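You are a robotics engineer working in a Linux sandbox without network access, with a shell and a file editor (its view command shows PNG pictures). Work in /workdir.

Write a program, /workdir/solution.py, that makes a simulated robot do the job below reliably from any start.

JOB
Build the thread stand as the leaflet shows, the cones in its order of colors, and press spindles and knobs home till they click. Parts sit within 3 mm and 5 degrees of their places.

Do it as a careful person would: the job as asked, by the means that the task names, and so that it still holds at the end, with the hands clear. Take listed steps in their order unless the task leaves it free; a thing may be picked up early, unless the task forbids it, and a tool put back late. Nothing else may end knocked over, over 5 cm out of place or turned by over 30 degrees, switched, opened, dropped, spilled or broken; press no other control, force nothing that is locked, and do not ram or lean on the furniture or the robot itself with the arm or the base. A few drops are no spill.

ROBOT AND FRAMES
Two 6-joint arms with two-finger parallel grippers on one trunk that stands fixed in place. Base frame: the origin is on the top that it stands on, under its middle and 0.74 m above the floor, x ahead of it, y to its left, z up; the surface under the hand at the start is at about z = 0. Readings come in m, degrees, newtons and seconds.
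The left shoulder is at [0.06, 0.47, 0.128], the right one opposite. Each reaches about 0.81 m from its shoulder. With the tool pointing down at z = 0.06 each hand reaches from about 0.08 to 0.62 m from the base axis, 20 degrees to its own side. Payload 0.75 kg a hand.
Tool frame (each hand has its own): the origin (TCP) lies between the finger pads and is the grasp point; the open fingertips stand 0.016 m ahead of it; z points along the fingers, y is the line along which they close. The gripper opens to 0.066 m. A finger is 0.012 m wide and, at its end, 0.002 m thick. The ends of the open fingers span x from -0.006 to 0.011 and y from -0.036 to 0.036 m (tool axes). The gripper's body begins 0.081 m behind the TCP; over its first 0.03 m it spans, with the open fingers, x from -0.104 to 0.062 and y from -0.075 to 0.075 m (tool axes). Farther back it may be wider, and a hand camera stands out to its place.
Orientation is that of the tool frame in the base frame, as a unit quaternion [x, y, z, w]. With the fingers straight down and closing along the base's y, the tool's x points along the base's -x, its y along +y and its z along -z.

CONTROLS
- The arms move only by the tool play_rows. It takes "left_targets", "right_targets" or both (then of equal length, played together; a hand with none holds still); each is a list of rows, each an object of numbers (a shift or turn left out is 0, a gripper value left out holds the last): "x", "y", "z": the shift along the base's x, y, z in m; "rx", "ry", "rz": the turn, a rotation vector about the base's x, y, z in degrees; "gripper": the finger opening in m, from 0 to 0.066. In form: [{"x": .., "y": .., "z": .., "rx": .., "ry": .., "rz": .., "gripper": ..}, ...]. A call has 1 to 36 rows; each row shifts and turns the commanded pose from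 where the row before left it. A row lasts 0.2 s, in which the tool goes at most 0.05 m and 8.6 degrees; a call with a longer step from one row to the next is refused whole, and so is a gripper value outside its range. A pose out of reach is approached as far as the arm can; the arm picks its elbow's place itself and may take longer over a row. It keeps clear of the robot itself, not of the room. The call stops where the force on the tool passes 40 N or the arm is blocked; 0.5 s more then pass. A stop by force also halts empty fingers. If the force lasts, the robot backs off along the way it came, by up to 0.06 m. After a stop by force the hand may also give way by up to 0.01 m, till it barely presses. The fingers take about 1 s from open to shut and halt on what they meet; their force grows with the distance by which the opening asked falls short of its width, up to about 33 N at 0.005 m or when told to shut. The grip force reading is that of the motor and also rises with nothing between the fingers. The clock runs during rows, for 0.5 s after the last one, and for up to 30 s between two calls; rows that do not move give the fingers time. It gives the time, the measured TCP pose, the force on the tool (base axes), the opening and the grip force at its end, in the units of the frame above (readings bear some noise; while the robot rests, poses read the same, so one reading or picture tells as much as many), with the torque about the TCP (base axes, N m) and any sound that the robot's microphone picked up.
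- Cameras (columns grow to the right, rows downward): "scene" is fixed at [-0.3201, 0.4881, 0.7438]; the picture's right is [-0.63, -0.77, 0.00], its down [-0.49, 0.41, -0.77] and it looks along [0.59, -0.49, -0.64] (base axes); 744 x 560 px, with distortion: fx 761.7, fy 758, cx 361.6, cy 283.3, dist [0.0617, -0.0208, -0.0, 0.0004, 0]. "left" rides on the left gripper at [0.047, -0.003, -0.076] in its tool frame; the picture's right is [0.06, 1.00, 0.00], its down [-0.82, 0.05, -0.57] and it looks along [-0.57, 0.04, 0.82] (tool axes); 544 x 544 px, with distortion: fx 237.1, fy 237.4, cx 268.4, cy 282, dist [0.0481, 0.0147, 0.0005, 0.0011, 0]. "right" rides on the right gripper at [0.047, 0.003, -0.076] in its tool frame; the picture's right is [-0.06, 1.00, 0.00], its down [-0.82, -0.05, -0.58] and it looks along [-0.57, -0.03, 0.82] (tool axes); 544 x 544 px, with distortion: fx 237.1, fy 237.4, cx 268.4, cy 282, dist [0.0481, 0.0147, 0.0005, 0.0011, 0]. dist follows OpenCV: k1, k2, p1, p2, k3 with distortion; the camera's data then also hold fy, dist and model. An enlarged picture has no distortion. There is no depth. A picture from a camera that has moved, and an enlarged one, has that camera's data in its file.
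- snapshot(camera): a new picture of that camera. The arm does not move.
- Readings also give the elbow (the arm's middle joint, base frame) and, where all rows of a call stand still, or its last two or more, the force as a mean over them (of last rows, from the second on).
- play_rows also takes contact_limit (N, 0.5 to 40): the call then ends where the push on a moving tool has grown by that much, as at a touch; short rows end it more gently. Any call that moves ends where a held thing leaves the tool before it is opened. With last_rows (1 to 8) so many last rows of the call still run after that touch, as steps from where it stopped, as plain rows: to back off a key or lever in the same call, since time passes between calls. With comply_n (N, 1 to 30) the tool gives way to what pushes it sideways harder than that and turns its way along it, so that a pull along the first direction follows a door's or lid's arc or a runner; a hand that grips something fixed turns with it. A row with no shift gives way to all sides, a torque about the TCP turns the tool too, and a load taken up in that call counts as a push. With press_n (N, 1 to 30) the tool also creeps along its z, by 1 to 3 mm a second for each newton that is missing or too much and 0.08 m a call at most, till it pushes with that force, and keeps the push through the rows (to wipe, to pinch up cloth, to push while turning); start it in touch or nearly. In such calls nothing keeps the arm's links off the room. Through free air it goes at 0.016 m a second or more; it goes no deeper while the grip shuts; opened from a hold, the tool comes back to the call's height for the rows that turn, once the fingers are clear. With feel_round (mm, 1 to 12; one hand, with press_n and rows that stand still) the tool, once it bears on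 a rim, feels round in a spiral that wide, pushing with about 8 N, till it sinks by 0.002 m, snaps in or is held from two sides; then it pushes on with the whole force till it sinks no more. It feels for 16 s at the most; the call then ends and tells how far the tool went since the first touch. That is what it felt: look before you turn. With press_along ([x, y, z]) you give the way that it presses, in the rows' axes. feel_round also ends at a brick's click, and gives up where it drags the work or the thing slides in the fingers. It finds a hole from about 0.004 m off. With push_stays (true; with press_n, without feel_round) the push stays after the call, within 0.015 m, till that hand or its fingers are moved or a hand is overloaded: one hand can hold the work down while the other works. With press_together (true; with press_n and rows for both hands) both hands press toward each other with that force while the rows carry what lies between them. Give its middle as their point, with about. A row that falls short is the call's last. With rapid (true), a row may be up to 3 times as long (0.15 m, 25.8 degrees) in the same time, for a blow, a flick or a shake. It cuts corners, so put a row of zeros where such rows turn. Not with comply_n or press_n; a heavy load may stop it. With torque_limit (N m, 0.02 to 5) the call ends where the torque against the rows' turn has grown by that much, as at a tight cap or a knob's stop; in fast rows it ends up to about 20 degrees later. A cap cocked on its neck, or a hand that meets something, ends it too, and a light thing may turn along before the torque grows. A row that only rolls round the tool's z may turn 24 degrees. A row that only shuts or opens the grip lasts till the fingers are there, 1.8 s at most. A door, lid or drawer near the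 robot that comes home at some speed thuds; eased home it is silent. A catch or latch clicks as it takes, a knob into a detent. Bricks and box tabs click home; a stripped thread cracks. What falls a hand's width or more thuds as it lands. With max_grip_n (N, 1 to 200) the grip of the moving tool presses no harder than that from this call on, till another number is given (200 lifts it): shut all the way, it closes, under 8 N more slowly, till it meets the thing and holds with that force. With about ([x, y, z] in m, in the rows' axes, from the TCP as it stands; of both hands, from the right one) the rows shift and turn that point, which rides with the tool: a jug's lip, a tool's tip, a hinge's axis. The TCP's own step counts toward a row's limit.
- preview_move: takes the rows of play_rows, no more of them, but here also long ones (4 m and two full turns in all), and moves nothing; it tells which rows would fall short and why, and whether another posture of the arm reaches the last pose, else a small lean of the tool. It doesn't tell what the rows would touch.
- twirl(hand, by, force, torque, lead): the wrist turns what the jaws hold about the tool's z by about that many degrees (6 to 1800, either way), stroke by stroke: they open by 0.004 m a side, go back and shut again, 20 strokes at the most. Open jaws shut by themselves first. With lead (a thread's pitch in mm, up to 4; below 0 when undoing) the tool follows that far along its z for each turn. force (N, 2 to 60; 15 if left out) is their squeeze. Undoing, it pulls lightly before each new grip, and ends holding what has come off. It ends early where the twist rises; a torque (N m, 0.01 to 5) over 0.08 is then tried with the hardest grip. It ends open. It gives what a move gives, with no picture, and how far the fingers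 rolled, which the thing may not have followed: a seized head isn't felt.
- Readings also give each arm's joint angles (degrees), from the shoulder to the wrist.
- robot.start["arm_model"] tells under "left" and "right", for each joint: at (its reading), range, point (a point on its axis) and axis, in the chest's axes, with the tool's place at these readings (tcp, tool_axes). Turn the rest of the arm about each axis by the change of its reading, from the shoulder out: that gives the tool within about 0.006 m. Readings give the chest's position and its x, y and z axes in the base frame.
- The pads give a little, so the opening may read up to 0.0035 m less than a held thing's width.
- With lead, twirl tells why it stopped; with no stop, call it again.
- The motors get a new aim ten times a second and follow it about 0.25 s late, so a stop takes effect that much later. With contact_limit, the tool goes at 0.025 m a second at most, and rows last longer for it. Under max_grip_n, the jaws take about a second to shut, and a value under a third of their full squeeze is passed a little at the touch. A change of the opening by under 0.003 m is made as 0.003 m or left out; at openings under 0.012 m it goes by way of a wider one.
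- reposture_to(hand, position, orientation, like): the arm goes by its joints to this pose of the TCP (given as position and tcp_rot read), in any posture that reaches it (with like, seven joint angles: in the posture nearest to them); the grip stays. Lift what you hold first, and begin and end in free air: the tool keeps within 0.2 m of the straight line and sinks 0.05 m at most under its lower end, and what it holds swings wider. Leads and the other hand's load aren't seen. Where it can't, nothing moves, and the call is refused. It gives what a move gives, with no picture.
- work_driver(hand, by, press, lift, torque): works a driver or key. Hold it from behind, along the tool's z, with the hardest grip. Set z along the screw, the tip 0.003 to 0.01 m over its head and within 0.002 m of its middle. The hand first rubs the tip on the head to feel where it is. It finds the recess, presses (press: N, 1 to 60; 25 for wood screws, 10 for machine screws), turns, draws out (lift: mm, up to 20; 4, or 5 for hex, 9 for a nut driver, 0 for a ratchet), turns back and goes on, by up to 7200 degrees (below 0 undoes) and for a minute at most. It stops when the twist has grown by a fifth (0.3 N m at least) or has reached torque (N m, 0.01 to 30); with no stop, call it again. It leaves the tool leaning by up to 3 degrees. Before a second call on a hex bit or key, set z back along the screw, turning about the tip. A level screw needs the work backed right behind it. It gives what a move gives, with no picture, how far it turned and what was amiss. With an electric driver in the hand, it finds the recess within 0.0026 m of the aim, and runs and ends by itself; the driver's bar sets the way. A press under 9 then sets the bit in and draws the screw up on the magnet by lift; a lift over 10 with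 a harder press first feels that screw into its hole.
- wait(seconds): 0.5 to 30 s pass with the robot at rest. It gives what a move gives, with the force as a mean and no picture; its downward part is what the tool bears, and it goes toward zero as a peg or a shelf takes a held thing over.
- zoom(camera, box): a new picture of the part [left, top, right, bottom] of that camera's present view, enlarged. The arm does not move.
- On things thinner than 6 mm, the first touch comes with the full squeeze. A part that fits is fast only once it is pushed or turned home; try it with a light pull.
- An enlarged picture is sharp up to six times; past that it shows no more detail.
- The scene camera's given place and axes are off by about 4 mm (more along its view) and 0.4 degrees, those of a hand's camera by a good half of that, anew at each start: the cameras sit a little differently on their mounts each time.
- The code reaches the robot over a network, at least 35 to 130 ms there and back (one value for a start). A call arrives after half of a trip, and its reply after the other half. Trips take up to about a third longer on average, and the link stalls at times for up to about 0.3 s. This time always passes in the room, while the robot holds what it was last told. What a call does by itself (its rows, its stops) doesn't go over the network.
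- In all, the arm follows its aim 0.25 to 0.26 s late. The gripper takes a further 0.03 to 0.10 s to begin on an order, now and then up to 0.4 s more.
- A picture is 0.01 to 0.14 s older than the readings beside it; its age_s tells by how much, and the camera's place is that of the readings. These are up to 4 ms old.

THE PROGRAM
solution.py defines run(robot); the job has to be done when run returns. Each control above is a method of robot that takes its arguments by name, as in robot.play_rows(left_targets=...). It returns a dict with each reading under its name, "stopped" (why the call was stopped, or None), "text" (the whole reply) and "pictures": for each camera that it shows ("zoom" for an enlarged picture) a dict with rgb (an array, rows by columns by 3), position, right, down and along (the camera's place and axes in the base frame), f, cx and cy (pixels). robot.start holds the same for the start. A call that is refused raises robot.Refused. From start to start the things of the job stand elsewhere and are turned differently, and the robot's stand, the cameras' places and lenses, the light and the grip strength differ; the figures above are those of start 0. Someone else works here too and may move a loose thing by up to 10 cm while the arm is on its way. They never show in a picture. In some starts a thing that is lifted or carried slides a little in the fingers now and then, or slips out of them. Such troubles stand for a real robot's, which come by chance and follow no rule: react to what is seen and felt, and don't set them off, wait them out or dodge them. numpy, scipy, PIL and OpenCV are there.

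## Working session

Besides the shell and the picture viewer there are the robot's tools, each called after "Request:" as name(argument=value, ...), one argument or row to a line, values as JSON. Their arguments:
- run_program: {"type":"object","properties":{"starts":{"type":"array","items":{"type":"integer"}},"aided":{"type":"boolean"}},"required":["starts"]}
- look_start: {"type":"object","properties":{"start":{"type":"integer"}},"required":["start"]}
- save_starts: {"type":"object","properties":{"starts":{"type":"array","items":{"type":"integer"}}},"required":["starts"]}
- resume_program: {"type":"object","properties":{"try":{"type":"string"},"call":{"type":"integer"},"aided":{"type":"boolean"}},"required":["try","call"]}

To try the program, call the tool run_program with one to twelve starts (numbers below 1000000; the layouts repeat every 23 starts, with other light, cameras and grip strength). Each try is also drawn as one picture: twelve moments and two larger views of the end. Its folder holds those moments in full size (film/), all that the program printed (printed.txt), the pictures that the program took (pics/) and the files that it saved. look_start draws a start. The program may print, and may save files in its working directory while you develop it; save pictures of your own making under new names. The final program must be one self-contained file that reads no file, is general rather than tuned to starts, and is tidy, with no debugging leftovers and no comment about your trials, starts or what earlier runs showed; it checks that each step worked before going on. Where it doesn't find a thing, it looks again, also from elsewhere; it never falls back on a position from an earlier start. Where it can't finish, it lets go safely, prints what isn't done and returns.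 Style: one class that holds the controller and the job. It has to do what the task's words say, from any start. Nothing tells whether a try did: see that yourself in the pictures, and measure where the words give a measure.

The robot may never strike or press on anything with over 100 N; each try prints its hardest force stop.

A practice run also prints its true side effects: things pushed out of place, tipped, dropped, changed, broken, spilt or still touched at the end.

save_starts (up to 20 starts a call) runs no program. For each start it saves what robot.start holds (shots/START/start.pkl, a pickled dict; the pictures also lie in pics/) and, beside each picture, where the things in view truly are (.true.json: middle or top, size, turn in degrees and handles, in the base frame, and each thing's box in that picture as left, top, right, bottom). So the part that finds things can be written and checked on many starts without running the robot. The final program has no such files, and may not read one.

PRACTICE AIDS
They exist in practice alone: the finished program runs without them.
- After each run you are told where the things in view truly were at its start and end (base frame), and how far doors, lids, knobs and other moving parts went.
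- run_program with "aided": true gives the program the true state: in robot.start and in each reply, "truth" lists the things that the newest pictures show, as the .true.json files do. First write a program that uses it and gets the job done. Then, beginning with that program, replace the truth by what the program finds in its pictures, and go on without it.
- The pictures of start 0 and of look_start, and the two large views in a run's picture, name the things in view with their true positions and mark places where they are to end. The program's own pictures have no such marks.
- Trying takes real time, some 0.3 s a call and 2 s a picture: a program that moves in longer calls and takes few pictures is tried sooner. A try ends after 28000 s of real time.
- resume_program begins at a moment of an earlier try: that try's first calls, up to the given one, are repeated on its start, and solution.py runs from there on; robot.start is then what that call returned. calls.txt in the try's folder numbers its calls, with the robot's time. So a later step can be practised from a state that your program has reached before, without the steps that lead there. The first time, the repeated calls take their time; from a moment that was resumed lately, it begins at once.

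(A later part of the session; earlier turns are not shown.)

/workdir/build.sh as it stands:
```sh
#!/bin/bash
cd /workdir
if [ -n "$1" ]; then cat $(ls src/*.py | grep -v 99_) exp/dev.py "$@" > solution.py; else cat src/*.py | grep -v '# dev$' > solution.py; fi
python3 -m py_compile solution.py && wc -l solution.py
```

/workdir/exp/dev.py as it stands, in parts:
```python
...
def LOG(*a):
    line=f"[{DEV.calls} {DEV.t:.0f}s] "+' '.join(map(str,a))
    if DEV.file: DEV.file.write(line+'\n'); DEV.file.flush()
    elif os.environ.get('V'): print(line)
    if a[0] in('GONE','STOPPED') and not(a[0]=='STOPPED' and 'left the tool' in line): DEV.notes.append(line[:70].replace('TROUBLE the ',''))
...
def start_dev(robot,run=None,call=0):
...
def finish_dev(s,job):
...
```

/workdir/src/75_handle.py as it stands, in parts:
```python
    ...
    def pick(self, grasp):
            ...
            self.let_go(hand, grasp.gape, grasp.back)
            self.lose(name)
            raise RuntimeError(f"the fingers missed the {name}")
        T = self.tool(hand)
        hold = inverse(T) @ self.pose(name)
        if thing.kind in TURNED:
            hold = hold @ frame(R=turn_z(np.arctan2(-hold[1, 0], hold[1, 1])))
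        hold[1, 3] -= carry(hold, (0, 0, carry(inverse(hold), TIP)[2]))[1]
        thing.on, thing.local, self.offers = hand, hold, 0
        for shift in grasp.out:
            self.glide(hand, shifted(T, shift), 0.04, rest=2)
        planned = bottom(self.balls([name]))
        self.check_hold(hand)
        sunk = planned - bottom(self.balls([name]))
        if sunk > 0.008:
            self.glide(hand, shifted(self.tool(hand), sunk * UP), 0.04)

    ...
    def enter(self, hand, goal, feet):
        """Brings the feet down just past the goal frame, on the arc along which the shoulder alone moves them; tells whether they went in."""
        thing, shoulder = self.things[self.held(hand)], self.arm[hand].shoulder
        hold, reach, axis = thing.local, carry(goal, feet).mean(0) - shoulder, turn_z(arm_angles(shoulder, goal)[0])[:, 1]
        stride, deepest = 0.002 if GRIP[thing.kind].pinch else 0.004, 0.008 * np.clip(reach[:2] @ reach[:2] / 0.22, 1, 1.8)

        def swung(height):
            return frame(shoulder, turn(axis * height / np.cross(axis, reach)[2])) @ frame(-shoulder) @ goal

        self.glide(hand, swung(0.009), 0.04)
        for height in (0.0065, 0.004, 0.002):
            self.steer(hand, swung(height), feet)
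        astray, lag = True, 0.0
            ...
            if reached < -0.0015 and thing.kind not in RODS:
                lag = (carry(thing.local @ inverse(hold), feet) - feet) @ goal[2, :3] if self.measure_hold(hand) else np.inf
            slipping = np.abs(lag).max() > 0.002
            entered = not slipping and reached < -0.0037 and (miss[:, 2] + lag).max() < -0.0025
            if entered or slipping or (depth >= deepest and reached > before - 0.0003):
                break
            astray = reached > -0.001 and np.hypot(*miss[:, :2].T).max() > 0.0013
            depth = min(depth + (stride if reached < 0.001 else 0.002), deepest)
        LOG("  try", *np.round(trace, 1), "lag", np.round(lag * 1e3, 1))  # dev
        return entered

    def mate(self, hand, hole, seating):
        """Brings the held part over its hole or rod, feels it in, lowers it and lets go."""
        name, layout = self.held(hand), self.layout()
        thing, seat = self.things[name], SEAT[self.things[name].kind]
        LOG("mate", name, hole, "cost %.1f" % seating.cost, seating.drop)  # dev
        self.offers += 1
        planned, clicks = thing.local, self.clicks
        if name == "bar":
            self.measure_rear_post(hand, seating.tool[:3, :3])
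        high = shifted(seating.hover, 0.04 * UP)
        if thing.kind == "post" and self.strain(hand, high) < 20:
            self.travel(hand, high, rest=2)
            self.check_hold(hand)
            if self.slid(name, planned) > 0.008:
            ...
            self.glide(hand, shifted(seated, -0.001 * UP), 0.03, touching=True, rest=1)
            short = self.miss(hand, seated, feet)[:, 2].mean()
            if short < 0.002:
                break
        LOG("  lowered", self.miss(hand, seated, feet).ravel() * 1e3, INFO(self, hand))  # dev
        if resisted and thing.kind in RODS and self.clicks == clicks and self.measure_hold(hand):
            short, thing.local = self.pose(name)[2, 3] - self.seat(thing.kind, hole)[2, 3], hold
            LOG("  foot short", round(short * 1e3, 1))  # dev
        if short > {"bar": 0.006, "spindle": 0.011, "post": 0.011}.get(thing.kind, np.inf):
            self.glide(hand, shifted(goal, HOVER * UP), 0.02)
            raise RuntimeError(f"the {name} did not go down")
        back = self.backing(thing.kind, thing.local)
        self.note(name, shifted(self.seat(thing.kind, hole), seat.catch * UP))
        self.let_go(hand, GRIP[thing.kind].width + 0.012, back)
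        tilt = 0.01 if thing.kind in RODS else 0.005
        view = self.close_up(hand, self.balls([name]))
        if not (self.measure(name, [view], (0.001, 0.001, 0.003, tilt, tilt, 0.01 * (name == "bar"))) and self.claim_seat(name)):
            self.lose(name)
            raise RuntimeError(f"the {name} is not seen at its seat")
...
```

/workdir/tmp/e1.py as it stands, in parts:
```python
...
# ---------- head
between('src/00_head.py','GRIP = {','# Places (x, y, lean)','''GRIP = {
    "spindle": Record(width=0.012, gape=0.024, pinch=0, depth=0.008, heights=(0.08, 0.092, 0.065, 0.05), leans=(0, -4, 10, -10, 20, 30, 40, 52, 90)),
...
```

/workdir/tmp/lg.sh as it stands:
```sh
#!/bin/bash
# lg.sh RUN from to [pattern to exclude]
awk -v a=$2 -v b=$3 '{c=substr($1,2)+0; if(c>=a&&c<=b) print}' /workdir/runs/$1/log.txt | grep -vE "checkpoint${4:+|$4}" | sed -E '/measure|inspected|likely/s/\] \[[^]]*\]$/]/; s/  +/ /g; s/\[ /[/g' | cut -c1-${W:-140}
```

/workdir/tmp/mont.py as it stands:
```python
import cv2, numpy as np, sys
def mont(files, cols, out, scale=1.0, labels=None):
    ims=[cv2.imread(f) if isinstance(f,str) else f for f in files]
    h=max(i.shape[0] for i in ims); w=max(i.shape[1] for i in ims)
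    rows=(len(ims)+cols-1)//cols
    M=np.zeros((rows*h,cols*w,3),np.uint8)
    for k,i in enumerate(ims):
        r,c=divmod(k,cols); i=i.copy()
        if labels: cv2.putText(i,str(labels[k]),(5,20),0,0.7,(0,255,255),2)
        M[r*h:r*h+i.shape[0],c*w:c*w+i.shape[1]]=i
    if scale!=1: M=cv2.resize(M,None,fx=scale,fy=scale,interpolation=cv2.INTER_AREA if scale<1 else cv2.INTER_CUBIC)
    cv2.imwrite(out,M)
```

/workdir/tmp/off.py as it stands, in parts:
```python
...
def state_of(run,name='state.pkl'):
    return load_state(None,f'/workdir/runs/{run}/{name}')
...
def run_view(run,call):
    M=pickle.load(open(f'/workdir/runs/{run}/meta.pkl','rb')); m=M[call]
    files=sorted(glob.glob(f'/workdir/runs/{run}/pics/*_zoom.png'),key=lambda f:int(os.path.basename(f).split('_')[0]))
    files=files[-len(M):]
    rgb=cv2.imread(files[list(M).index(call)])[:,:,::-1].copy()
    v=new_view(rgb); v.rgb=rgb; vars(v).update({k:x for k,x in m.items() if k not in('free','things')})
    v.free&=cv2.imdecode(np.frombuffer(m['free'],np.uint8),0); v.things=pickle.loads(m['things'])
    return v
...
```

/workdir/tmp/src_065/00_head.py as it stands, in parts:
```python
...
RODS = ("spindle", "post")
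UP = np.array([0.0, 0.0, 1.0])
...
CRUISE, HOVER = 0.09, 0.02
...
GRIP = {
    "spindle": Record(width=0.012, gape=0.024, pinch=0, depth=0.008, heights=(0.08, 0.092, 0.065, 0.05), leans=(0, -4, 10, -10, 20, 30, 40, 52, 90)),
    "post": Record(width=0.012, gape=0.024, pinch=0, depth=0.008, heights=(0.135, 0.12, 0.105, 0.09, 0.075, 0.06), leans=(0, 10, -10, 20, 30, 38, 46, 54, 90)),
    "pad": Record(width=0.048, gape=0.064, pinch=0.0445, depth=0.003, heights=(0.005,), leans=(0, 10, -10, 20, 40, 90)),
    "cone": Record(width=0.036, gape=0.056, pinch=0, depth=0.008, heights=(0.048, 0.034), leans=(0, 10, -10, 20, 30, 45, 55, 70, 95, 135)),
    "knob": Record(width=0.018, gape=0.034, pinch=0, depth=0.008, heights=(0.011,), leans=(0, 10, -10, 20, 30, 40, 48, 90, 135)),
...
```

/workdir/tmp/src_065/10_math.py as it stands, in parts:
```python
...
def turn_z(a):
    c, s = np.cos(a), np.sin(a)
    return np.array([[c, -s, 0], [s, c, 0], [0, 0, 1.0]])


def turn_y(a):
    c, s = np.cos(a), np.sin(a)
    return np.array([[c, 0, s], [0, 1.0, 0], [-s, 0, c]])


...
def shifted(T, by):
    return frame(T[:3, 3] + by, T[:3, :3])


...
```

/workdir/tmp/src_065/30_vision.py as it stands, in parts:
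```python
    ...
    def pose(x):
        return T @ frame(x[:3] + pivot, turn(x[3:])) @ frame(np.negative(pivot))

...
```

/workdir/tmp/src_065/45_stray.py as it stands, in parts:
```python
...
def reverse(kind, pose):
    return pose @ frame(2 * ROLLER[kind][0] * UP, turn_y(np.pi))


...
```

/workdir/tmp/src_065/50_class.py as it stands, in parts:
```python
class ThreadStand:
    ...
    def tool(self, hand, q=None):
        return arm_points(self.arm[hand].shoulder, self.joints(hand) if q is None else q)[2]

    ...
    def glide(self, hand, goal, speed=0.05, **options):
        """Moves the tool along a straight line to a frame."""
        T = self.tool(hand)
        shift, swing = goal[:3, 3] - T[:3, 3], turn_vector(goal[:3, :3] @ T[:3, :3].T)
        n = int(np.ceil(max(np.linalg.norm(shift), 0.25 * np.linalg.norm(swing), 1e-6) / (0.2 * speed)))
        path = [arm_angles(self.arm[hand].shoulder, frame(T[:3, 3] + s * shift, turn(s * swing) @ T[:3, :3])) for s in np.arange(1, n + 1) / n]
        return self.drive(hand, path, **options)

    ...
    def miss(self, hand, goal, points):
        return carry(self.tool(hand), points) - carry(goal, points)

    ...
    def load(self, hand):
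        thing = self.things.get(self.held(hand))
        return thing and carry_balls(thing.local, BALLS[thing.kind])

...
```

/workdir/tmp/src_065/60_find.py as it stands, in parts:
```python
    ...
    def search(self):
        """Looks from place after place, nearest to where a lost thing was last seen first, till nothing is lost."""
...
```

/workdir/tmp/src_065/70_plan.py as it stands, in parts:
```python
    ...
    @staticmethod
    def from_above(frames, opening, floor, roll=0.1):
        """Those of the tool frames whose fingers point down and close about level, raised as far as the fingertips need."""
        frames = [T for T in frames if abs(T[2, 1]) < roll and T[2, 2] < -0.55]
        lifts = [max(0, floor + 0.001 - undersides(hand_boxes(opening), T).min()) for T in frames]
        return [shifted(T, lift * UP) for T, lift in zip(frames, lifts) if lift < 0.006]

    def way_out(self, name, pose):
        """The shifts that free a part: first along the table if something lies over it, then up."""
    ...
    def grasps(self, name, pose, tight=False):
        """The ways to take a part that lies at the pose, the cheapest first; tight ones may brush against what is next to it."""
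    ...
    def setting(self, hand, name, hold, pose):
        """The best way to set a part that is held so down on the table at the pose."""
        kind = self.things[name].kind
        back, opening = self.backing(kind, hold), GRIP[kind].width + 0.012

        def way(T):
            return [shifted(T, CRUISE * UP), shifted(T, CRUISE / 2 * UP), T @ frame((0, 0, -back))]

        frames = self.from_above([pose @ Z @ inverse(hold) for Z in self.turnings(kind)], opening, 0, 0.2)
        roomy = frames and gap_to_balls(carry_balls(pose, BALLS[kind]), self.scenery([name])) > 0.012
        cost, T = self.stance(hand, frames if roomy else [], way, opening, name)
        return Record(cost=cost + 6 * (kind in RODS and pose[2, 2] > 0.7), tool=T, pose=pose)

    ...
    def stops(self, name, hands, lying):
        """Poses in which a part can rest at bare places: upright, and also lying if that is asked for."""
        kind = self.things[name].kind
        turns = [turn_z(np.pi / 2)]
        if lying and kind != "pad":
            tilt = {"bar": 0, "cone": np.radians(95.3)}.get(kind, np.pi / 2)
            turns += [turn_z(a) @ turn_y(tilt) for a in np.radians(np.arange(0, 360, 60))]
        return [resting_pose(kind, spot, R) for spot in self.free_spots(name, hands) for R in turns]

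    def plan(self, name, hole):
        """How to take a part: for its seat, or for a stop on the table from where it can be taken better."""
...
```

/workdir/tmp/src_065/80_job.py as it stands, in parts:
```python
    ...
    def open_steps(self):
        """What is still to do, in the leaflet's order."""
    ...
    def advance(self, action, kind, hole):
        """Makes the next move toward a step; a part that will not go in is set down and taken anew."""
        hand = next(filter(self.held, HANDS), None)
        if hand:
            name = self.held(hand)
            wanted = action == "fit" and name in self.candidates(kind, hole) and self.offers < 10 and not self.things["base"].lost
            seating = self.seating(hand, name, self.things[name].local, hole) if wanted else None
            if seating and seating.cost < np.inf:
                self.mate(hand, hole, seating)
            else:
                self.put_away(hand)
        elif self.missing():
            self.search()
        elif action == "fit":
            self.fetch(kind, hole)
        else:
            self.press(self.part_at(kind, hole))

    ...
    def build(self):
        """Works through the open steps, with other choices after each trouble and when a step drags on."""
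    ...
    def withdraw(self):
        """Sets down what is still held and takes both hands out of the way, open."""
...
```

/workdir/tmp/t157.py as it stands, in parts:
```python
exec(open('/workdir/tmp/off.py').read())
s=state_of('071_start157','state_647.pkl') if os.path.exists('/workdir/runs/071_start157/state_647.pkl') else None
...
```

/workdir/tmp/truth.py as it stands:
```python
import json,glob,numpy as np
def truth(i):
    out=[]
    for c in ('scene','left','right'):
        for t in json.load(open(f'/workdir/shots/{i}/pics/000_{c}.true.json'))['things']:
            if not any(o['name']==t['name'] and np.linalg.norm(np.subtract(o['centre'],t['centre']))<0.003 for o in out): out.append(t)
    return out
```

```bash
cd /workdir && W=220 tmp/lg.sh 071_start157 355 520 'steer|checkpoint|pinch' | head -70; cat exp/full.py
```

```text
[359 617s] hold pad 2 0.54 62 moved [-0.74 -0.06 0.12] [6.75 0.3 0.47] w 44.6
[359 617s] try [0.1 -0. 3. ] [-0.6 0.5 -0.6] [-0.7 -0.8 -3.9] lag [-0.1]
[360 622s] lowered [0.36 0.12 0.74] F[2. 3.1 4.1] w44.4 stop=None
[363 624s] measure pad 2 0.67 69 [0.76 0.56 -0.25] [-0.03 -0.06]
[363 624s] pick pad 4 right lean 0 cost 0.6 gape 0.064 [0. 0. 40.]
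[365 630s] measure pad 4 0.76 97 [0.1 0.36 0.12] [0.03 -0.06]
[368 633s] measure pad 4 0.71 89 [-0.34 -0.06 0.05] [0.04 -0.08]
[375 640s] at grasp [-0.39 -0.07 0.39]
[376 642s] stopped stopped in row 1 (right hand): the held thing left the tool; the comma
[378 644s] width 44.8 1.0
[380 646s] hold pad 4 0.7 78 moved [-1.17 0.16 0.83] [0.8 -0.02 0.01] w 44.8
[380 646s] mate pad 4 1 cost 0.4 0
[383 651s] hold pad 4 0.51 57 moved [-0.12 -0.01 0.26] [0.34 -0.27 0. ] w 44.8
[384 651s] measure base 0.76 165 [0.28 -0.05 0. ] [-0.02 -0.03]
[384 651s] measure spindle 1 0.59 73 [-0.21 -0.19 0.12] [0.07 0.03]
[400 670s] hold pad 4 0.33 38 moved [-2.54 -0.64 -4.37] [5.14 -0.06 0.34] w 44.8
[400 670s] try [0.2 -0.5 2.8] [0.3 2.9 -0.4] [-0. 0.7 2.5] [-0.2 -0.7 0. ] [0. 0.5 -1.5] [0.4 -1.7 -6.4] lag [4.3]
[401 675s] TROUBLE the pad 4 did not go in
[403 676s] hold pad 4 0.32 36 moved [-0.01 -0.02 -0.62] [1.14 0.12 0.14] w 44.6
[403 676s] mate pad 4 1 cost 1.5 0
[406 680s] hold pad 4 0.39 44 moved [-0.54 -0.24 -0.44] [4.32 0.27 0.74] w 44.6
[407 680s] measure base 0.76 164 [-0.08 0.07 -0.22] [-0.01 -0.03]
[407 680s] measure spindle 1 0.67 83 [-0.24 -0.23 0.11] [0.11 -0.01]
[414 690s] hold pad 4 0.3 34 moved [0.66 0.43 2.36] [2.44 0.23 0.57] w 44.4
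[414 690s] try [-0.3 0. 2.4] [0.2 -1.6 -1.1] [0.8 -1. -3.9] lag [-2.2]
[415 693s] TROUBLE the pad 4 did not go in
[417 695s] hold pad 4 0.34 38 moved [-2.58 0.65 -0.01] [2.33 -0.06 0.65] w 44.4
[417 695s] mate pad 4 1 cost 2.5 0.016
[420 700s] hold pad 4 0.34 38 moved [-0.09 -0.01 0.03] [0.38 0.18 0.12] w 44.4
[421 700s] measure base 0.76 191 [0.12 0.06 0.11] [-0. -0.01]
[421 700s] measure spindle 1 0.49 26 [-0.05 -0.01 0.01] [-0.15 -0.02]
[428 709s] hold pad 4 unseen
[428 709s] try [0.5 -0.1 2.4] [0.3 0.8 0.8] [0.8 -1.3 -2.9] lag inf
[429 713s] TROUBLE the pad 4 did not go in
[431 714s] hold pad 4 0.36 40 moved [0.27 0.03 -0.88] [-0.03 0.15 -0. ] w 44.4
[431 714s] mate pad 4 1 cost 2.5 0.008
[435 724s] hold pad 4 0.32 36 moved [-0.07 0.02 1.36] [-1.89 0.15 -0.55] w 44.4
[436 724s] measure base 0.69 132 [0.37 0.88 -0.12] [-0.01 -0.05]
[436 724s] measure spindle 1 0.65 47 [0.04 0.01 0.21] [0.14 -0.09]
[444 736s] hold pad 4 0.31 36 moved [-0.07 -0.32 0.36] [1.07 0.28 0.31] w 44.4
[444 736s] try [0.5 0.4 2.4] [-0.9 0.9 -1.3] [-0.2 -1.3 -6.2] lag [-0.4]
[447 745s] lowered [2.69 17.33 21.83] F[1.3 3.6 16.8] w44.0 stop=None
[450 748s] measure pad 4 0.09 9 [-0.08 -0.89 -0.3 ] [0. -0.01]
[450 748s] TROUBLE the pad 4 is not seen at its seat
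[453 759s] measure base 0.85 302 [-0.73 -1.31 -0.28] [-0.02 -0. ]
[453 759s] likely pad 0.69 [84.2 -44.26 42.54]
[453 759s] likely pad 0.67 [87.52 -37.66 74.57]
[453 759s] likely pad 0.47 [97.78 -103.81 35.29]
[453 759s] likely pad 0.39 [77.4 18.12 23.8 ]
[454 759s] inspected pad 4 1 0.1 [119.49 -43.3 30.23]
[455 759s] inspected pad 4 1 0.15 [68.59 -39.81 6.86]
[456 759s] inspected pad 4 1 0.11 [85.9 -37.08 46.32]
[457 759s] inspected pad 4 1 0.18 [89.2 -35.28 96.1 ]
[458 759s] inspected pad 4 1 0.25 [105.66 -112.18 21.11]
[460 764s] measure base 0.86 260 [-0.02 -0.1 -0.36] [0.06 -0.04]
[460 764s] likely pad 0.69 [81.68 -48.29 23.5 ]
[460 764s] likely pad 0.49 [351.92 -41.93 20.19]
[460 764s] likely pad 0.49 [72.37 -40.58 60.18]
[460 764s] likely pad 0.45 [74.41 19.34 23.98]
[461 764s] inspected pad 4 1 0.08 [122.79 -42.44 24.2 ]
[462 764s] inspected pad 4 1 0.16 [75.94 -38.48 6.32]
[463 764s] inspected pad 4 1 0.19 [71.47 -35.69 39.7 ]
[464 764s] inspected pad 4 1 0.17 [373.3 -43.35 29.19]
[465 764s] inspected pad 4 1 0.13 [65.94 -35.59 65.8 ]
[468 775s] measure base 0.8 182 [0.71 0.47 0.23] [0.01 -0.01]
[468 775s] likely pad 0.69 [80.08 -48.32 32.1 ]
[468 775s] likely pad 0.61 [84.9 -21.5 26.25]
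[468 775s] likely pad 0.6 [95.58 -113.52 24.31]
[468 775s] likely pad 0.46 [72.71 -84.3 23.81]
[469 775s] inspected pad 4 1 0.06 [120.23 -42.83 26.96]
def run(robot):
    s=start_dev(robot)
    def job():
        s.prepare(); s.build(); s.withdraw()
        if s.open_steps(): raise RuntimeError(str(s.open_steps()[:2]))
    finish_dev(s,job)
```

```bash
cd /workdir && W=220 tmp/lg.sh 071_start160 318 375 'steer' | head -50; cat tmp/low.py; cat tmp/padtries.py
```

```text
[322 537s] hold pad 4 0.82 90 moved [0.05 0.02 -0.16] [0.13 0.03 0. ] w 44.5
[324 538s] hold pad 4 0.78 86 moved [-1.54 -0.01 -0.25] [0.65 -0.09 0.02] w 44.5
[324 538s] try [0.2 -0.5 2.9] [-0.4 0.2 -1. ] [-0.2 -0.5 -3.4] [0.1 -0.6 -6. ] lag [0.4]
[325 542s] lowered [1.67 -1.19 -0.49] F[0.4 2.6 5.5] w44.5 stop=None
[328 545s] measure pad 4 0.81 84 [-0.59 -0.38 0.11] [-0.11 -0.11]
[328 545s] pick pad 3 right lean 0 cost 0.7 gape 0.064 [0. 0. 40.]
[330 551s] measure pad 3 0.38 48 [1.15 1.82 -1.65] [0.02 -0. ]
[333 554s] measure pad 3 0.31 38 [0.08 0.06 -0.6 ] [0.02 0.04]
[340 562s] STOPPED stopped in row 3 (right hand): the force on the tool passed its limit 
[340 562s] TROUBLE the right hand met something (stopped in row 3 (right hand): the force on the tool passed its limit at 46 N (the readings are from after the stop); the commanded pose is now the measured one)
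[340 562s] pick pad 3 right lean 0 cost 0.8 gape 0.064 [0. 0. 40.]
[342 565s] measure pad 3 0.86 110 [0.08 -1.39 1.95] [-0.07 0.02]
[345 567s] measure pad 3 0.74 93 [0.57 0.1 0.22] [-0.13 0. ]
[348 570s] at grasp [0.66 0.56 0.36]
[349 572s] stopped stopped in row 1 (right hand): the held thing left the tool; the comma
[351 574s] pinch 43.2 2.3
[351 574s] width 43.2 2.3
[353 577s] hold pad 3 0.68 78 moved [-0.03 0.17 0.85] [0.55 0.28 0. ] w 43.2
[353 577s] mate pad 3 1 cost 0.6 0
[356 582s] hold pad 3 0.74 84 moved [0.03 0.04 0.03] [-0.2 -0.12 -0. ] w 43.2
[357 582s] measure base 0.81 203 [0.45 0.65 0.23] [-0.11 0.08]
[357 582s] measure spindle 1 0.74 93 [-0.15 0.07 0.12] [-0.23 0.07]
[364 590s] hold pad 3 0.84 96 moved [-0.05 0.04 0.03] [0.21 -0.16 0. ] w 43.2
[366 592s] hold pad 3 0.81 92 moved [0.03 -0.02 0.02] [-0.25 0.1 -0. ] w 43.2
[368 593s] hold pad 3 0.81 92 moved [-0.13 0.01 0.13] [0.35 -0.23 0.01] w 43.2
[368 593s] try [0.4 -0.2 3.1] [0.1 0.8 0.4] [-0.7 -0.1 -3. ] [0.6 -0.2 -3.4] [0.3 0.7 -5.5] lag [-0.2]
[369 597s] lowered [0.66 0.97 -1.9 ] F[1.8 3.5 4. ] w43.5 stop=None
[372 600s] measure pad 3 0.75 78 [-0.05 -0.25 -0.34] [-0.03 -0.08]
[372 600s] pick yellow cone left lean 20 cost 0.7 gape 0.056 [0. 0. 40.]
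[375 611s] measure yellow cone 0.95 202 [-0.02 0.2 -0.6 ] [0.11 0.12]
import re,glob,sys,numpy as np,collections
D=collections.defaultdict(list)
for f in sum((glob.glob(f'/workdir/runs/{p}_start*/log.txt') for p in sys.argv[1:]),[]):
    kind=None
    for l in open(f):
        m=re.search(r'\] mate (?:\w+ )?(pad|cone|spindle|post|knob|bar)',l)
        if m: kind=m.group(1)
        m=re.search(r'^\[(\d+).*lowered \[([^\]]*)\]',l)
        if m:
            v=np.array(m.group(2).split(),float).reshape(-1,3); D[kind].append((np.hypot(*v[:,:2].T).max(),v[:,2].mean(),f.split('/')[-2][-3:]+':'+m.group(1)))
for k,v in D.items():
    print(k,len(v),'aside',[(round(a,1),round(b,1),c) for a,b,c in sorted(v)[-4:]]); print('    short',[(round(a,1),round(b,1),c) for a,b,c in sorted(v,key=lambda x:x[1])[-4:]])
import re,glob,sys
n=0;first=0
for f in sorted(sum((glob.glob(f'/workdir/runs/{p}_start*/log.txt') for p in sys.argv[1:]),[])):
    L=[re.sub(' +',' ',l.strip()) for l in open(f) if 'checkpoint' not in l]
    segs=[];cur=None
    for l in L:
        if '] pick ' in l or '] press ' in l:
            cur=[] if 'pick pad' in l else None
            if cur is not None: segs.append(cur)
        if cur is not None: cur.append(l)
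    for s in segs:
        if not any('] try' in l for l in s): continue
        n+=1
        tr=[l for l in s if 'TROUBLE' in l]
        if tr:
            print(f.split('/')[-2])
            last=None
            for l in s:
                if 'hold pad' in l: last=l
                if '] try' in l: print('   ',re.sub(r'.*hold pad \d ','hold ',last)[:10],'|',l[l.find(']')+2:][-110:])
                if 'TROUBLE' in l or 'lowered' in l: print('      ',l[:80])
print(n,'pad offers')
```

```bash
cd /workdir && cat > tmp/padz.py <<'E'
exec(open('/workdir/tmp/off.py').read())
Z=[]
for f in sorted(sum((glob.glob(f'/workdir/runs/{p}_start*/log.txt') for p in sys.argv[1:]),[])):
    M=pickle.load(open(f.replace('log.txt','meta.pkl'),'rb')); last=None
    for l in open(f):
        m=re.search(r'^\[(\d+).*measure (pad \d) ([\d.]+)',l)
        if m: last=(int(m.group(1)),m.group(2),float(m.group(3)))
        if '] pick' in l: last=None
        if ('at grasp' in l or 'passed its limit' in l) and last and last[0]+1 in M:
            t=pickle.loads(M[last[0]+1]['things'])[last[1]]
            if t.on is None and t.local[2,2]>0.99: Z.append((t.local[2,3]*1e3,last[2],f.split('/')[-2][-3:],last[0],re.sub(r'.*at grasp','',l.strip())[:30]))
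            last=None
Z.sort(); z=np.array([a[0] for a in Z]); print(len(z),z.mean(),z.std(),np.percentile(z,[1,5,25,50,75,95,99]))
for a in Z[:10]+Z[-5:]: print(np.round(a[0],1),*a[1:])
E
python3 tmp/padz.py 05 06 07 05? 06? 07?
```

```text
Traceback (most recent call last):
  File "/workdir/tmp/padz.py", line 4, in <module>
    M=pickle.load(open(f.replace('log.txt','meta.pkl'),'rb')); last=None
                  ~~~~^^^^^^^^^^^^^^^^^^^^^^^^^^^^^^^^^^^^^^
FileNotFoundError: [Errno 2] No such file or directory: '/workdir/runs/054_start70/meta.pkl'
```

```bash
cd /workdir && sed -i "s|    M=pickle.load|    if not os.path.exists(f.replace('log.txt','meta.pkl')): continue\n    M=pickle.load|" tmp/padz.py && python3 tmp/padz.py 05? 06? 07?; df -h /workdir | tail -1
```

```text
377 -0.3774288686654346 1.5408794066896525 [-4.43 -2.71 -0.7  -0.28  0.12  0.98  1.88]
-5.0 0.57 120 310  [ 0.04 -0.74 -0.89]
-5.0 0.5 166 286  [-0.87 -0.2   1.  ]
-4.8 0.67 t97 306  [ 0.75 -0.21 -0.65]
-4.8 0.41 143 299  [-0.21  0.11 -0.5 ]
-4.3 0.51 143 336  [-1.   -0.33 -1.27]
-4.0 0.38 t97 340  [ 0.07 -0.25 -0.69]
-3.8 0.31 120 363  [ 0.07 -0.76 -0.07]
-3.5 0.38 t92 365  [0.   0.23 0.31]
-3.5 0.53 t86 358  [-0.22 -0.29  2.21]
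-3.3 0.31 103 378  [-0.44  0.03  0.41]
1.9 0.46 t63 337  [ 0.01  0.84 -1.22]
2.0 0.71 t84 242  [ 0.57 -0.12  0.08]
2.1 0.76 t86 326  [ 0.48  0.27 -0.89]
2.3 0.71 107 273  [-0.23 -0.84  0.34]
20.8 0.67 t70 527  [ 0.46 -0.1   0.12]
/dev/vda        252G   33G   50G  40% /
```

```bash
cd /workdir && for x in "120 298 316" "166 274 292" "97 294 346" "143 287 342" "120 351 369" "92 353 371"; do set -- $x; r=$(ls -d runs/*_start$1 | tail -1 | xargs basename); for r in $(ls -d runs/*_start$1 | xargs -n1 basename); do [ -f runs/$r/log.txt ] && { echo == $r; W=130 tmp/lg.sh $r $2 $3 'steer|checkpoint|stopped|width|base|spindle|try|lowered|mate' | head -14; break; }; done; done
```

```text
== 059_start120
[299 502s] hold pad 3 0.54 59 moved [-0.01 0.02 0.04] [-0.04 -0.15 0. ] w 44.3
[304 510s] measure pad 3 0.76 79 [0.77 -0.68 -0.1 ] [0.28 -0.01]
[304 510s] pick pad 2 right lean 0 cost 0.6 gape 0.064 [0. 0. 40.]
[307 522s] measure pad 2 0.68 87 [2.25 2.16 -4.37] [0.04 -0.01]
[310 525s] measure pad 2 0.57 71 [-0.18 0.22 -0.09] [0.06 0.03]
[313 528s] at grasp [0.04 -0.74 -0.89]
[316 532s] pinch 44.900000000000006 1.1
== 071_start166
[274 490s] hold pad 2 0.65 73 moved [-0.03 0.03 0.02] [0.18 -0.23 -0. ] w 44.4
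[276 491s] hold pad 2 0.59 67 moved [0. -0.01 0.01] [-0.05 -0.07 0. ] w 44.4
[280 498s] measure pad 2 0.79 82 [0.35 -1.08 0.65] [0.31 -0.03]
[280 498s] pick pad 3 right lean 0 cost 0.7 gape 0.064 [0. 0. 40.]
[283 510s] measure pad 3 0.75 94 [0.24 -0.14 -4.26] [0.04 -0.01]
[286 513s] measure pad 3 0.5 62 [-0.43 0.2 -0.14] [0.04 -0.01]
[289 516s] at grasp [-0.87 -0.2 1. ]
[292 521s] pinch 42.9 2.4
== 058_start97
[294 502s] hold pad 1 0.81 88 moved [-0.03 0.02 0.04] [0.09 -0.05 0. ] w 44.7
[296 504s] hold pad 1 0.76 83 moved [0.02 -0.03 -0.05] [0.03 0.21 -0. ] w 44.7
[300 510s] measure pad 1 0.79 81 [0.12 -0.19 0.06] [0.27 0. ]
[300 510s] pick pad 3 right lean 0 cost 0.6 gape 0.064 [0. 0. 40.]
[303 522s] measure pad 3 0.79 101 [0.04 -0.25 -4.02] [0.04 0. ]
[306 525s] measure pad 3 0.67 84 [-0.16 0.44 0.16] [0.1 -0. ]
[311 530s] at grasp [0.75 -0.21 -0.65]
[314 535s] pinch 43.8 1.9
[316 537s] hold pad 3 0.66 75 moved [-0.47 0.28 0.94] [0.54 -0.08 -0. ] w 43.8
[319 544s] hold pad 3 0.66 75 moved [-0. 0. -0.02] [-0.06 -0.08 0. ] w 43.8
[331 557s] hold pad 3 0.75 85 moved [-0. -0.03 0.1 ] [-0.16 -0.05 0. ] w 43.8
[335 564s] measure pad 3 0.78 82 [-0.67 -0.12 -0.16] [0.06 -0.1 ]
[335 564s] pick pad 4 right lean 10 cost 1.5 gape 0.064 [-30. 0. 0. -30. 0. 40.]
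[337 570s] measure pad 4 0.39 40 [0.74 0.74 -2.23] [-0. -0.02]
== 063_start143
[290 515s] hold pad 2 0.56 64 moved [0.14 0.01 0.16] [0.22 -0.04 0. ] w 44.4
[294 522s] measure pad 2 0.75 76 [0.34 0.66 -0.13] [0.02 0.1 ]
[294 522s] pick pad 3 right lean 0 cost 0.6 gape 0.064 [0. 0. 40.]
[296 530s] measure pad 3 0.6 76 [0.86 -0.45 -4.33] [0. 0.02]
[299 532s] measure pad 3 0.41 51 [-0.31 0.27 0.21] [-0. 0.04]
[304 538s] at grasp [-0.21 0.11 -0.5 ]
[307 542s] pinch 44.699999999999996 1.2
[309 544s] hold pad 3 0.42 46 moved [-0.8 0.25 1.56] [1.53 0.04 0.03] w 44.7
[312 552s] hold pad 3 0.54 59 moved [0.33 0.07 -0.53] [-0.97 -0.06 -0.02] w 44.7
[320 561s] hold pad 3 0.58 64 moved [-0.27 -0.03 0.18] [1.79 0.17 0.06] w 44.7
[322 563s] hold pad 3 0.37 42 moved [0.04 0.21 -1.23] [1.45 0.07 0.09] w 44.7
[327 571s] measure pad 3 0.54 55 [0.01 0.18 -0.14] [0.04 -0.13]
[327 571s] pick pad 4 right lean 10 cost 2.6 gape 0.064 [-25.98 15. 0. -25.98 15. 40. ]
[329 578s] measure pad 4 0.23 28 [0.99 0.92 -2.97] [-0.02 0.02]
== 059_start120
[351 581s] measure pad 4 0.34 40 [-0.54 1.65 -0.08] [0.02 0. ]
[354 583s] measure pad 4 0.23 27 [0.95 1.41 -1.64] [0.03 -0.03]
[355 583s] spotted pad 4 [459.37 -124.85 -3.54] 0.45 53
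[355 583s] pick pad 4 right lean 10 cost 1.0 gape 0.064 [-30. 0. 0. -30. 0. 40.]
[357 586s] measure pad 4 0.3 35 [0.02 -0.04 0.29] [0.02 0.03]
[358 586s] spotted pad 4 [459.21 -125.42 -3.41] 0.5 60
[358 586s] pick pad 4 right lean 10 cost 0.9 gape 0.064 [-30. 0. 0. -30. 0. 40.]
[360 589s] measure pad 4 0.32 38 [0.23 0.5 0.19] [0.03 0.02]
[363 592s] measure pad 4 0.31 37 [-0.18 0.37 -0.59] [0.04 0.03]
[369 598s] at grasp [0.07 -0.76 -0.07]
== 057_start92
[354 590s] measure pad 2 0.75 95 [-0.41 0.29 -1.04] [0.06 0.02]
[357 593s] measure pad 2 0.0 0 [0. 0. 0.] [0.06 0.02]
[360 596s] spotted pad 2 [358.12 -52.2 -0.34] 0.61 79
[360 596s] pick pad 2 right lean 0 cost 3.4 gape 0.064 [0. 0. 40.]
[362 600s] measure pad 2 0.31 40 [1.45 1.17 -1.1 ] [0. 0.01]
[365 602s] measure pad 2 0.38 47 [0. 0.5 -2.09] [0.05 0.03]
[370 608s] at grasp [0. 0.23 0.31]
```

```bash
cd /workdir && cp -r src tmp/src_071 && python3 - <<'E'
import re
def sub(f,a,b):
    s=open(f).read(); assert s.count(a)==1,(f,a,s.count(a)); open(f,'w').write(s.replace(a,b))
H='src/75_handle.py'; J='src/80_job.py'; P='src/70_plan.py'
sub(H,"thing.on, thing.local, self.offers = hand, hold, 0","thing.on, thing.local, self.offers = hand, hold, 10")
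sub(H,"self.offers += 1","self.offers -= 1")
sub(J,"self.offers < 10","self.offers > 0")
sub(H,'''        LOG("  try", *np.round(trace, 1), "lag", np.round(lag * 1e3, 1))  # dev
        return entered
''','''        LOG("  try", *np.round(trace, 1), "lag", np.round(lag * 1e3, 1))  # dev
        if slipping and GRIP[thing.kind].pinch:
            self.offers = 0
        return entered
''')
sub(H,'''tells whether they went in."""
        thing, shoulder''','''tells whether they went in.

        A lightly pinched part that has slipped is not offered again in that hold."""
        thing, shoulder''')
sub(H,'''        if short > {"bar": 0.006, "spindle": 0.011, "post": 0.011}.get(thing.kind, np.inf):
            self.glide(hand, shifted(goal, HOVER * UP), 0.02)
''','''        aside = np.hypot(*self.miss(hand, seated, feet)[:, :2].T).max()
        if aside > 0.008 or short > {"bar": 0.006, "spindle": 0.011, "post": 0.011}.get(thing.kind, np.inf):
            self.offers *= aside <= 0.008
            self.glide(hand, shifted(goal, HOVER * UP), 0.02)
''')
sub(P,'''    def from_above(frames, opening, floor, roll=0.1):''','''    def from_above(frames, opening, floor, roll, most=0.006):''')
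sub(P,"if lift < 0.006]","if lift < most]")
sub(P,"opening, 0, 0.2)","opening, 0, 0.2, 0.012 if GRIP[kind].pinch else 0.006)")
sub('src/00_head.py',"leans=(0, 10, -10, 20, 40, 90)","leans=(0, 10, -10, 20, 40, 55, 70, 90, 110, 125)")
E
grep -n "from_above" src/*; grep -n "def alike" -A12 src/*; grep -n "def resting_pose" -A8 src/*; python3 tmp/low.py 05? 06? 07?
```

```text
src/70_plan.py:47:    def from_above(frames, opening, floor, roll, most=0.006):
src/70_plan.py:79:                frames = self.from_above([way_up @ Z @ G for Z in self.turnings(kind)], gape, floor, 0.45 if tight or kind == "bar" else 0.1)
src/70_plan.py:138:        frames = self.from_above([pose @ Z @ inverse(hold) for Z in self.turnings(kind)], opening, 0, 0.2, 0.012 if GRIP[kind].pinch else 0.006)
src/60_find.py:199:    def alike(kind, pose):
src/60_find.py-200-        """The pose, and its reverse if the part is the same both ways up."""
src/60_find.py-201-        return [pose] + [reverse(kind, pose)] * (kind in ("spindle", "pad"))
src/45_stray.py:125:def resting_pose(kind, spot, R):
src/45_stray.py-126-    """The pose of a part that is turned so and touches the table, its middle over the spot."""
src/45_stray.py-127-    T = frame(spot, R) @ frame(-ROLLER[kind][0] * UP)
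src/45_stray.py-128-    if kind not in TURNED:
src/45_stray.py-129-        return shifted(T, -bottom(carry_balls(T, BALLS[kind])) * UP)
src/45_stray.py-130-    return shifted(T, (max(r * np.hypot(*R[:2, 2]) - z * R[2, 2] for z, r in TURNED[kind].outline) / 1000 - T[2, 3]) * UP)
spindle 343 aside [(np.float64(2.1), np.float64(-0.3), 't85:157'), (np.float64(2.2), np.float64(0.9), '118:152'), (np.float64(2.2), np.float64(-0.3), '136:129'), (np.float64(2.2), np.float64(-0.4), 't77:143')]
    short [(np.float64(1.2), np.float64(2.0), '117:141'), (np.float64(1.0), np.float64(2.2), '142:107'), (np.float64(0.3), np.float64(2.3), 't59:111'), (np.float64(1.9), np.float64(4.6), 't57:116')]
pad 338 aside [(np.float64(3.1), np.float64(-0.0), '109:411'), (np.float64(3.6), np.float64(-0.2), 't98:360'), (np.float64(4.8), np.float64(5.3), 't91:289'), (np.float64(17.5), np.float64(21.8), '157:447')]
    short [(np.float64(2.7), np.float64(6.1), '157:331'), (np.float64(1.9), np.float64(6.3), 't85:433'), (np.float64(1.6), np.float64(7.5), 't77:404'), (np.float64(17.5), np.float64(21.8), '157:447')]
cone 335 aside [(np.float64(2.0), np.float64(0.7), 't61:440'), (np.float64(2.0), np.float64(0.7), 't55:480'), (np.float64(2.0), np.float64(1.3), 't56:393'), (np.float64(2.1), np.float64(-0.2), 't88:479')]
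    short [(np.float64(0.3), np.float64(3.7), '135:427'), (np.float64(1.2), np.float64(4.1), '102:455'), (np.float64(1.3), np.float64(4.6), 't59:412'), (np.float64(1.1), np.float64(5.5), 't97:486')]
post 167 aside [(np.float64(2.6), np.float64(0.6), 't88:736'), (np.float64(3.1), np.float64(0.3), 't85:635'), (np.float64(3.5), np.float64(-2.9), 't79:1375'), (np.float64(3.8), np.float64(-1.3), 't55:643')]
    short [(np.float64(0.7), np.float64(3.4), 't84:732'), (np.float64(1.6), np.float64(3.5), '100:601'), (np.float64(0.4), np.float64(5.4), 't96:545'), (np.float64(1.1), np.float64(7.8), 't90:632')]
bar 81 aside [(np.float64(2.6), np.float64(0.3), '100:675'), (np.float64(2.9), np.float64(0.2), 't62:655'), (np.float64(3.1), np.float64(0.2), 't92:633'), (np.float64(3.2), np.float64(0.3), 't80:745')]
    short [(np.float64(1.8), np.float64(1.2), 't98:648'), (np.float64(2.1), np.float64(1.4), 't57:580'), (np.float64(2.2), np.float64(1.7), 't59:596'), (np.float64(0.7), np.float64(1.9), '142:593')]
knob 162 aside [(np.float64(2.0), np.float64(-0.1), '109:686'), (np.float64(2.3), np.float64(1.1), 't62:688'), (np.float64(2.3), np.float64(1.4), 't98:703'), (np.float64(2.4), np.float64(0.2), '162:685')]
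    short [(np.float64(1.8), np.float64(1.6), '119:679'), (np.float64(0.9), np.float64(1.6), '109:721'), (np.float64(1.5), np.float64(1.7), 't62:717'), (np.float64(1.3), np.float64(1.7), 't85:702')]
```

```bash
cd /workdir && python3 - <<'E'
def sub(f,a,b):
    s=open(f).read(); assert s.count(a)==1,(f,a,s.count(a)); open(f,'w').write(s.replace(a,b))
H='src/75_handle.py'
sub(H,'''        aside = np.hypot(*self.miss(hand, seated, feet)[:, :2].T).max()
        if aside > 0.008 or short > {"bar": 0.006, "spindle": 0.011, "post": 0.011}.get(thing.kind, np.inf):
            self.offers *= aside <= 0.008
''','''        askew = np.hypot(*self.miss(hand, seated, feet)[:, :2].T).max() > 0.008
        if askew:
            self.offers = 0
        if askew or short > {"bar": 0.006, "spindle": 0.011, "post": 0.011}.get(thing.kind, np.inf):
''')
E
cat > tmp/t157.py <<'E'
exec(open('/workdir/tmp/off.py').read())
import time
s=state_of('071_start157','state_647.pkl')
n='pad 4'; T=s.pose(n); print(T[:3,3]*1e3,T[:3,2], s.unrest, s.things[n].lost); print('out',s.way_out(n,T))
s.unrest=1.0
for tight in (False,True):
    t=time.time(); G=s.grasps(n,T,tight); print(tight,[(g.hand,round(g.cost,1),np.round(g.tool[:3,2],2),round(np.degrees(np.arccos(-g.hold[2,2]))),g.seats) for g in G],time.time()-t)
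for stop in s.stops(n,{'left','right'},True):
    print(stop[:3,3]*1e3,[round(s.setting(g.hand,n,g.hold,stop).cost,1) for g in G],[round(s.setting(g.hand,n,g.hold,reverse('pad',stop)).cost,1) for g in G])
t=time.time(); p=s.plan(n,1); print(p and (p.hand,p.total,p.stop),time.time()-t)
E
python3 tmp/t157.py
```

```text
[ 82.05 -37.32  17.58] [-0.78  0.01  0.63] 2.8 False
out [array([0.  , 0.  , 0.04])]
False [] 0.09595155715942383
True [('right', np.float64(10.5), array([-0.06,  0.16, -0.99]), 125, np.False_), ('left', np.float64(10.9), array([-0.06,  0.16, -0.99]), 125, np.False_), ('right', np.float64(21.1), array([-0.31,  0.18, -0.93]), 110, np.False_), ('right', np.float64(28.8), array([ 0.03,  0.47, -0.88]), 55, np.True_), ('right', np.float64(32.0), array([-0.61,  0.2 , -0.76]), 90, np.False_), ('right', np.float64(32.8), array([-0.31,  0.18, -0.93]), 70, np.False_)] 0.4240081310272217
[220.   0.   0.] [inf, inf, inf, inf, inf, inf] [inf, inf, inf, inf, inf, inf]
[240.  50.   0.] [inf, inf, inf, inf, inf, inf] [inf, inf, inf, inf, inf, inf]
[220. -50.   0.] [inf, inf, inf, np.float64(6.9), inf, inf] [inf, inf, inf, inf, inf, inf]
[290.  60.   0.] [inf, inf, inf, inf, inf, inf] [inf, inf, inf, inf, inf, inf]
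[240. 100.   0.] [inf, inf, inf, inf, inf, inf] [inf, inf, inf, inf, inf, inf]
[ 240. -100.    0.] [inf, inf, inf, np.float64(3.7), inf, inf] [inf, inf, inf, inf, inf, inf]
('right', np.float64(32.71286659498355), None) 1.940887212753296
```

```bash
cd /workdir && python3 - <<'E'
def sub(f,a,b):
    s=open(f).read(); assert s.count(a)==1,(f,a,s.count(a)); open(f,'w').write(s.replace(a,b))
P='src/70_plan.py'
sub(P,'''        """Poses in which a part can rest at bare places: upright, and also lying if that is asked for."""''',
      '''        """Poses in which a part can be left at bare places: upright and, if asked for, lying; a pad then aslant, to sink flat."""''')
sub(P,'''        if lying and kind != "pad":
            tilt = {"bar": 0, "cone": np.radians(95.3)}.get(kind, np.pi / 2)
            turns += [turn_z(a) @ turn_y(tilt) for a in np.radians(np.arange(0, 360, 60))]
''','''        if lying:
            tilts = {"bar": [0], "cone": [95.3], "pad": [35, 145]}.get(kind, [90])
            turns += [turn_z(a) @ turn_y(tilt) for a in np.radians(np.arange(0, 360, 60)) for tilt in np.radians(tilts)]
''')
sub(P,'''        return Record(cost=cost + 6 * (kind in RODS and pose[2, 2] > 0.7), tool=T, pose=pose)''',
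'''        shaky = pose[2, 2] > 0.7 if kind in RODS else kind == "pad" and pose[2, 2] < 0.99
        return Record(cost=cost + 6 * shaky, tool=T, pose=pose)''')
E
sed -i '/^for stop in/,+1d' tmp/t157.py; python3 tmp/t157.py; ls runs/071_start157/state_*
```

```text
[ 82.05 -37.32  17.58] [-0.78  0.01  0.63] 2.8 False
out [array([0.  , 0.  , 0.04])]
False [] 0.0880584716796875
True [('right', np.float64(10.5), array([-0.06,  0.16, -0.99]), 125, np.False_), ('left', np.float64(10.9), array([-0.06,  0.16, -0.99]), 125, np.False_), ('right', np.float64(21.1), array([-0.31,  0.18, -0.93]), 110, np.False_), ('right', np.float64(28.8), array([ 0.03,  0.47, -0.88]), 55, np.True_), ('right', np.float64(32.0), array([-0.61,  0.2 , -0.76]), 90, np.False_), ('right', np.float64(32.8), array([-0.31,  0.18, -0.93]), 70, np.False_)] 0.3036513328552246
('right', np.float64(21.122908123612135), array([[ 0.82, -0.  , -0.57,  0.1 ],
       [-0.  , -1.  ,  0.  , -0.21],
       [-0.57,  0.  , -0.82,  0.02],
       [ 0.  ,  0.  ,  0.  ,  1.  ]])) 12.773090124130249
runs/071_start157/state_111.pkl
runs/071_start157/state_122.pkl
runs/071_start157/state_139.pkl
runs/071_start157/state_148.pkl
runs/071_start157/state_164.pkl
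runs/071_start157/state_172.pkl
runs/071_start157/state_191.pkl
runs/071_start157/state_205.pkl
runs/071_start157/state_217.pkl
runs/071_start157/state_229.pkl
runs/071_start157/state_240.pkl
runs/071_start157/state_263.pkl
runs/071_start157/state_280.pkl
runs/071_start157/state_299.pkl
runs/071_start157/state_314.pkl
runs/071_start157/state_334.pkl
runs/071_start157/state_348.pkl
runs/071_start157/state_363.pkl
runs/071_start157/state_380.pkl
runs/071_start157/state_403.pkl
runs/071_start157/state_417.pkl
runs/071_start157/state_431.pkl
runs/071_start157/state_450.pkl
runs/071_start157/state_52.pkl
runs/071_start157/state_635.pkl
runs/071_start157/state_647.pkl
runs/071_start157/state_676.pkl
runs/071_start157/state_690.pkl
runs/071_start157/state_76.pkl
runs/071_start157/state_84.pkl
runs/071_start157/state_862.pkl
runs/071_start157/state_865.pkl
```

```bash
cd /workdir && cat > exp/j4.py <<'E'
def run(robot):
    global STOP_AT
    STOP_AT='cone'
    s=start_dev(robot,'071_start157',450)
    s.offers=10
    def job():
        s.build(); s.withdraw()
        if s.open_steps(): raise RuntimeError(str(s.open_steps()[:2]))
    finish_dev(s,job)
E
./build.sh exp/j4.py
```

```text
2115 solution.py
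```

Request:
resume_program(
  try="071_start157",
  call=450,
)

```text
start 157: the program ran to its end; ended at 1245 s after 319 calls; force stops 0; side effects: none; picture: runs/072_start157/film.png
truly, at the start (base frame, m): thread stand base middle [0.131, 0.05, 0.011], turned 89.0 degrees; felt pad middle [0.076, -0.258, 0.005], turned 23.0 degrees; embroidery cone middle [0.28, 0.19, 0.035], turned 12.0 degrees; felt pad middle [0.349, -0.12, 0.005], turned -83.0 degrees; embroidery cone middle [0.352, 0.325, 0.035], turned -163.0 degrees; embroidery cone middle [0.274, -0.272, 0.035], turned -155.0 degrees; felt pad middle [0.436, -0.283, 0.005], turned -10.0 degrees; embroidery cone middle [0.292, -0.027, 0.035], turned -112.0 degrees; thread guide bar middle [0.4, 0.086, 0.017], turned -92.0 degrees; guide post middle [0.274, 0.428, 0.091], turned -105.0 degrees; guide post middle [0.251, 0.341, 0.091], turned -105.0 degrees; spindle middle [0.232, 0.439, 0.053], turned -105.0 degrees; spindle middle [0.22, 0.396, 0.053], turned -105.0 degrees; spindle middle [0.208, 0.352, 0.053], turned -105.0 degrees; spindle middle [0.263, 0.384, 0.053], turned -105.0 degrees; post knob middle [0.368, -0.207, 0.01], turned -3.0 degrees
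truly, at the end (base frame, m): thread stand base middle [0.131, 0.05, 0.011], turned 89.0 degrees; felt pad middle [0.126, 0.082, 0.026], turned -125.0 degrees; embroidery cone middle [0.28, 0.19, 0.035], turned 12.0 degrees; felt pad middle [0.126, 0.143, 0.026], turned 173.0 degrees; embroidery cone middle [0.352, 0.325, 0.035], turned -163.0 degrees; felt pad middle [0.124, -0.042, 0.026], turned 122.0 degrees; embroidery cone middle [0.274, -0.272, 0.035], turned -155.0 degrees; felt pad middle [0.125, 0.019, 0.026], turned 46.0 degrees; embroidery cone middle [0.292, -0.027, 0.035], turned -112.0 degrees; thread guide bar middle [0.4, 0.086, 0.017], turned -92.0 degrees; guide post middle [0.273, 0.427, 0.091], turned -105.0 degrees; guide post middle [0.249, 0.34, 0.091], turned -105.0 degrees; spindle middle [0.125, 0.019, 0.054], turned -177.0 degrees; spindle middle [0.125, 0.081, 0.054], turned -178.0 degrees; spindle middle [0.124, -0.043, 0.054], turned -178.0 degrees; spindle middle [0.126, 0.143, 0.054], turned 132.0 degrees
Trying again: the pad 4 is not seen in the fingers.
The pad 4 has left the fingers.

GAVE UP: [('fit', 'cone', 1), ('fit', 'cone', 2)] calls 769 cpu 95
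```

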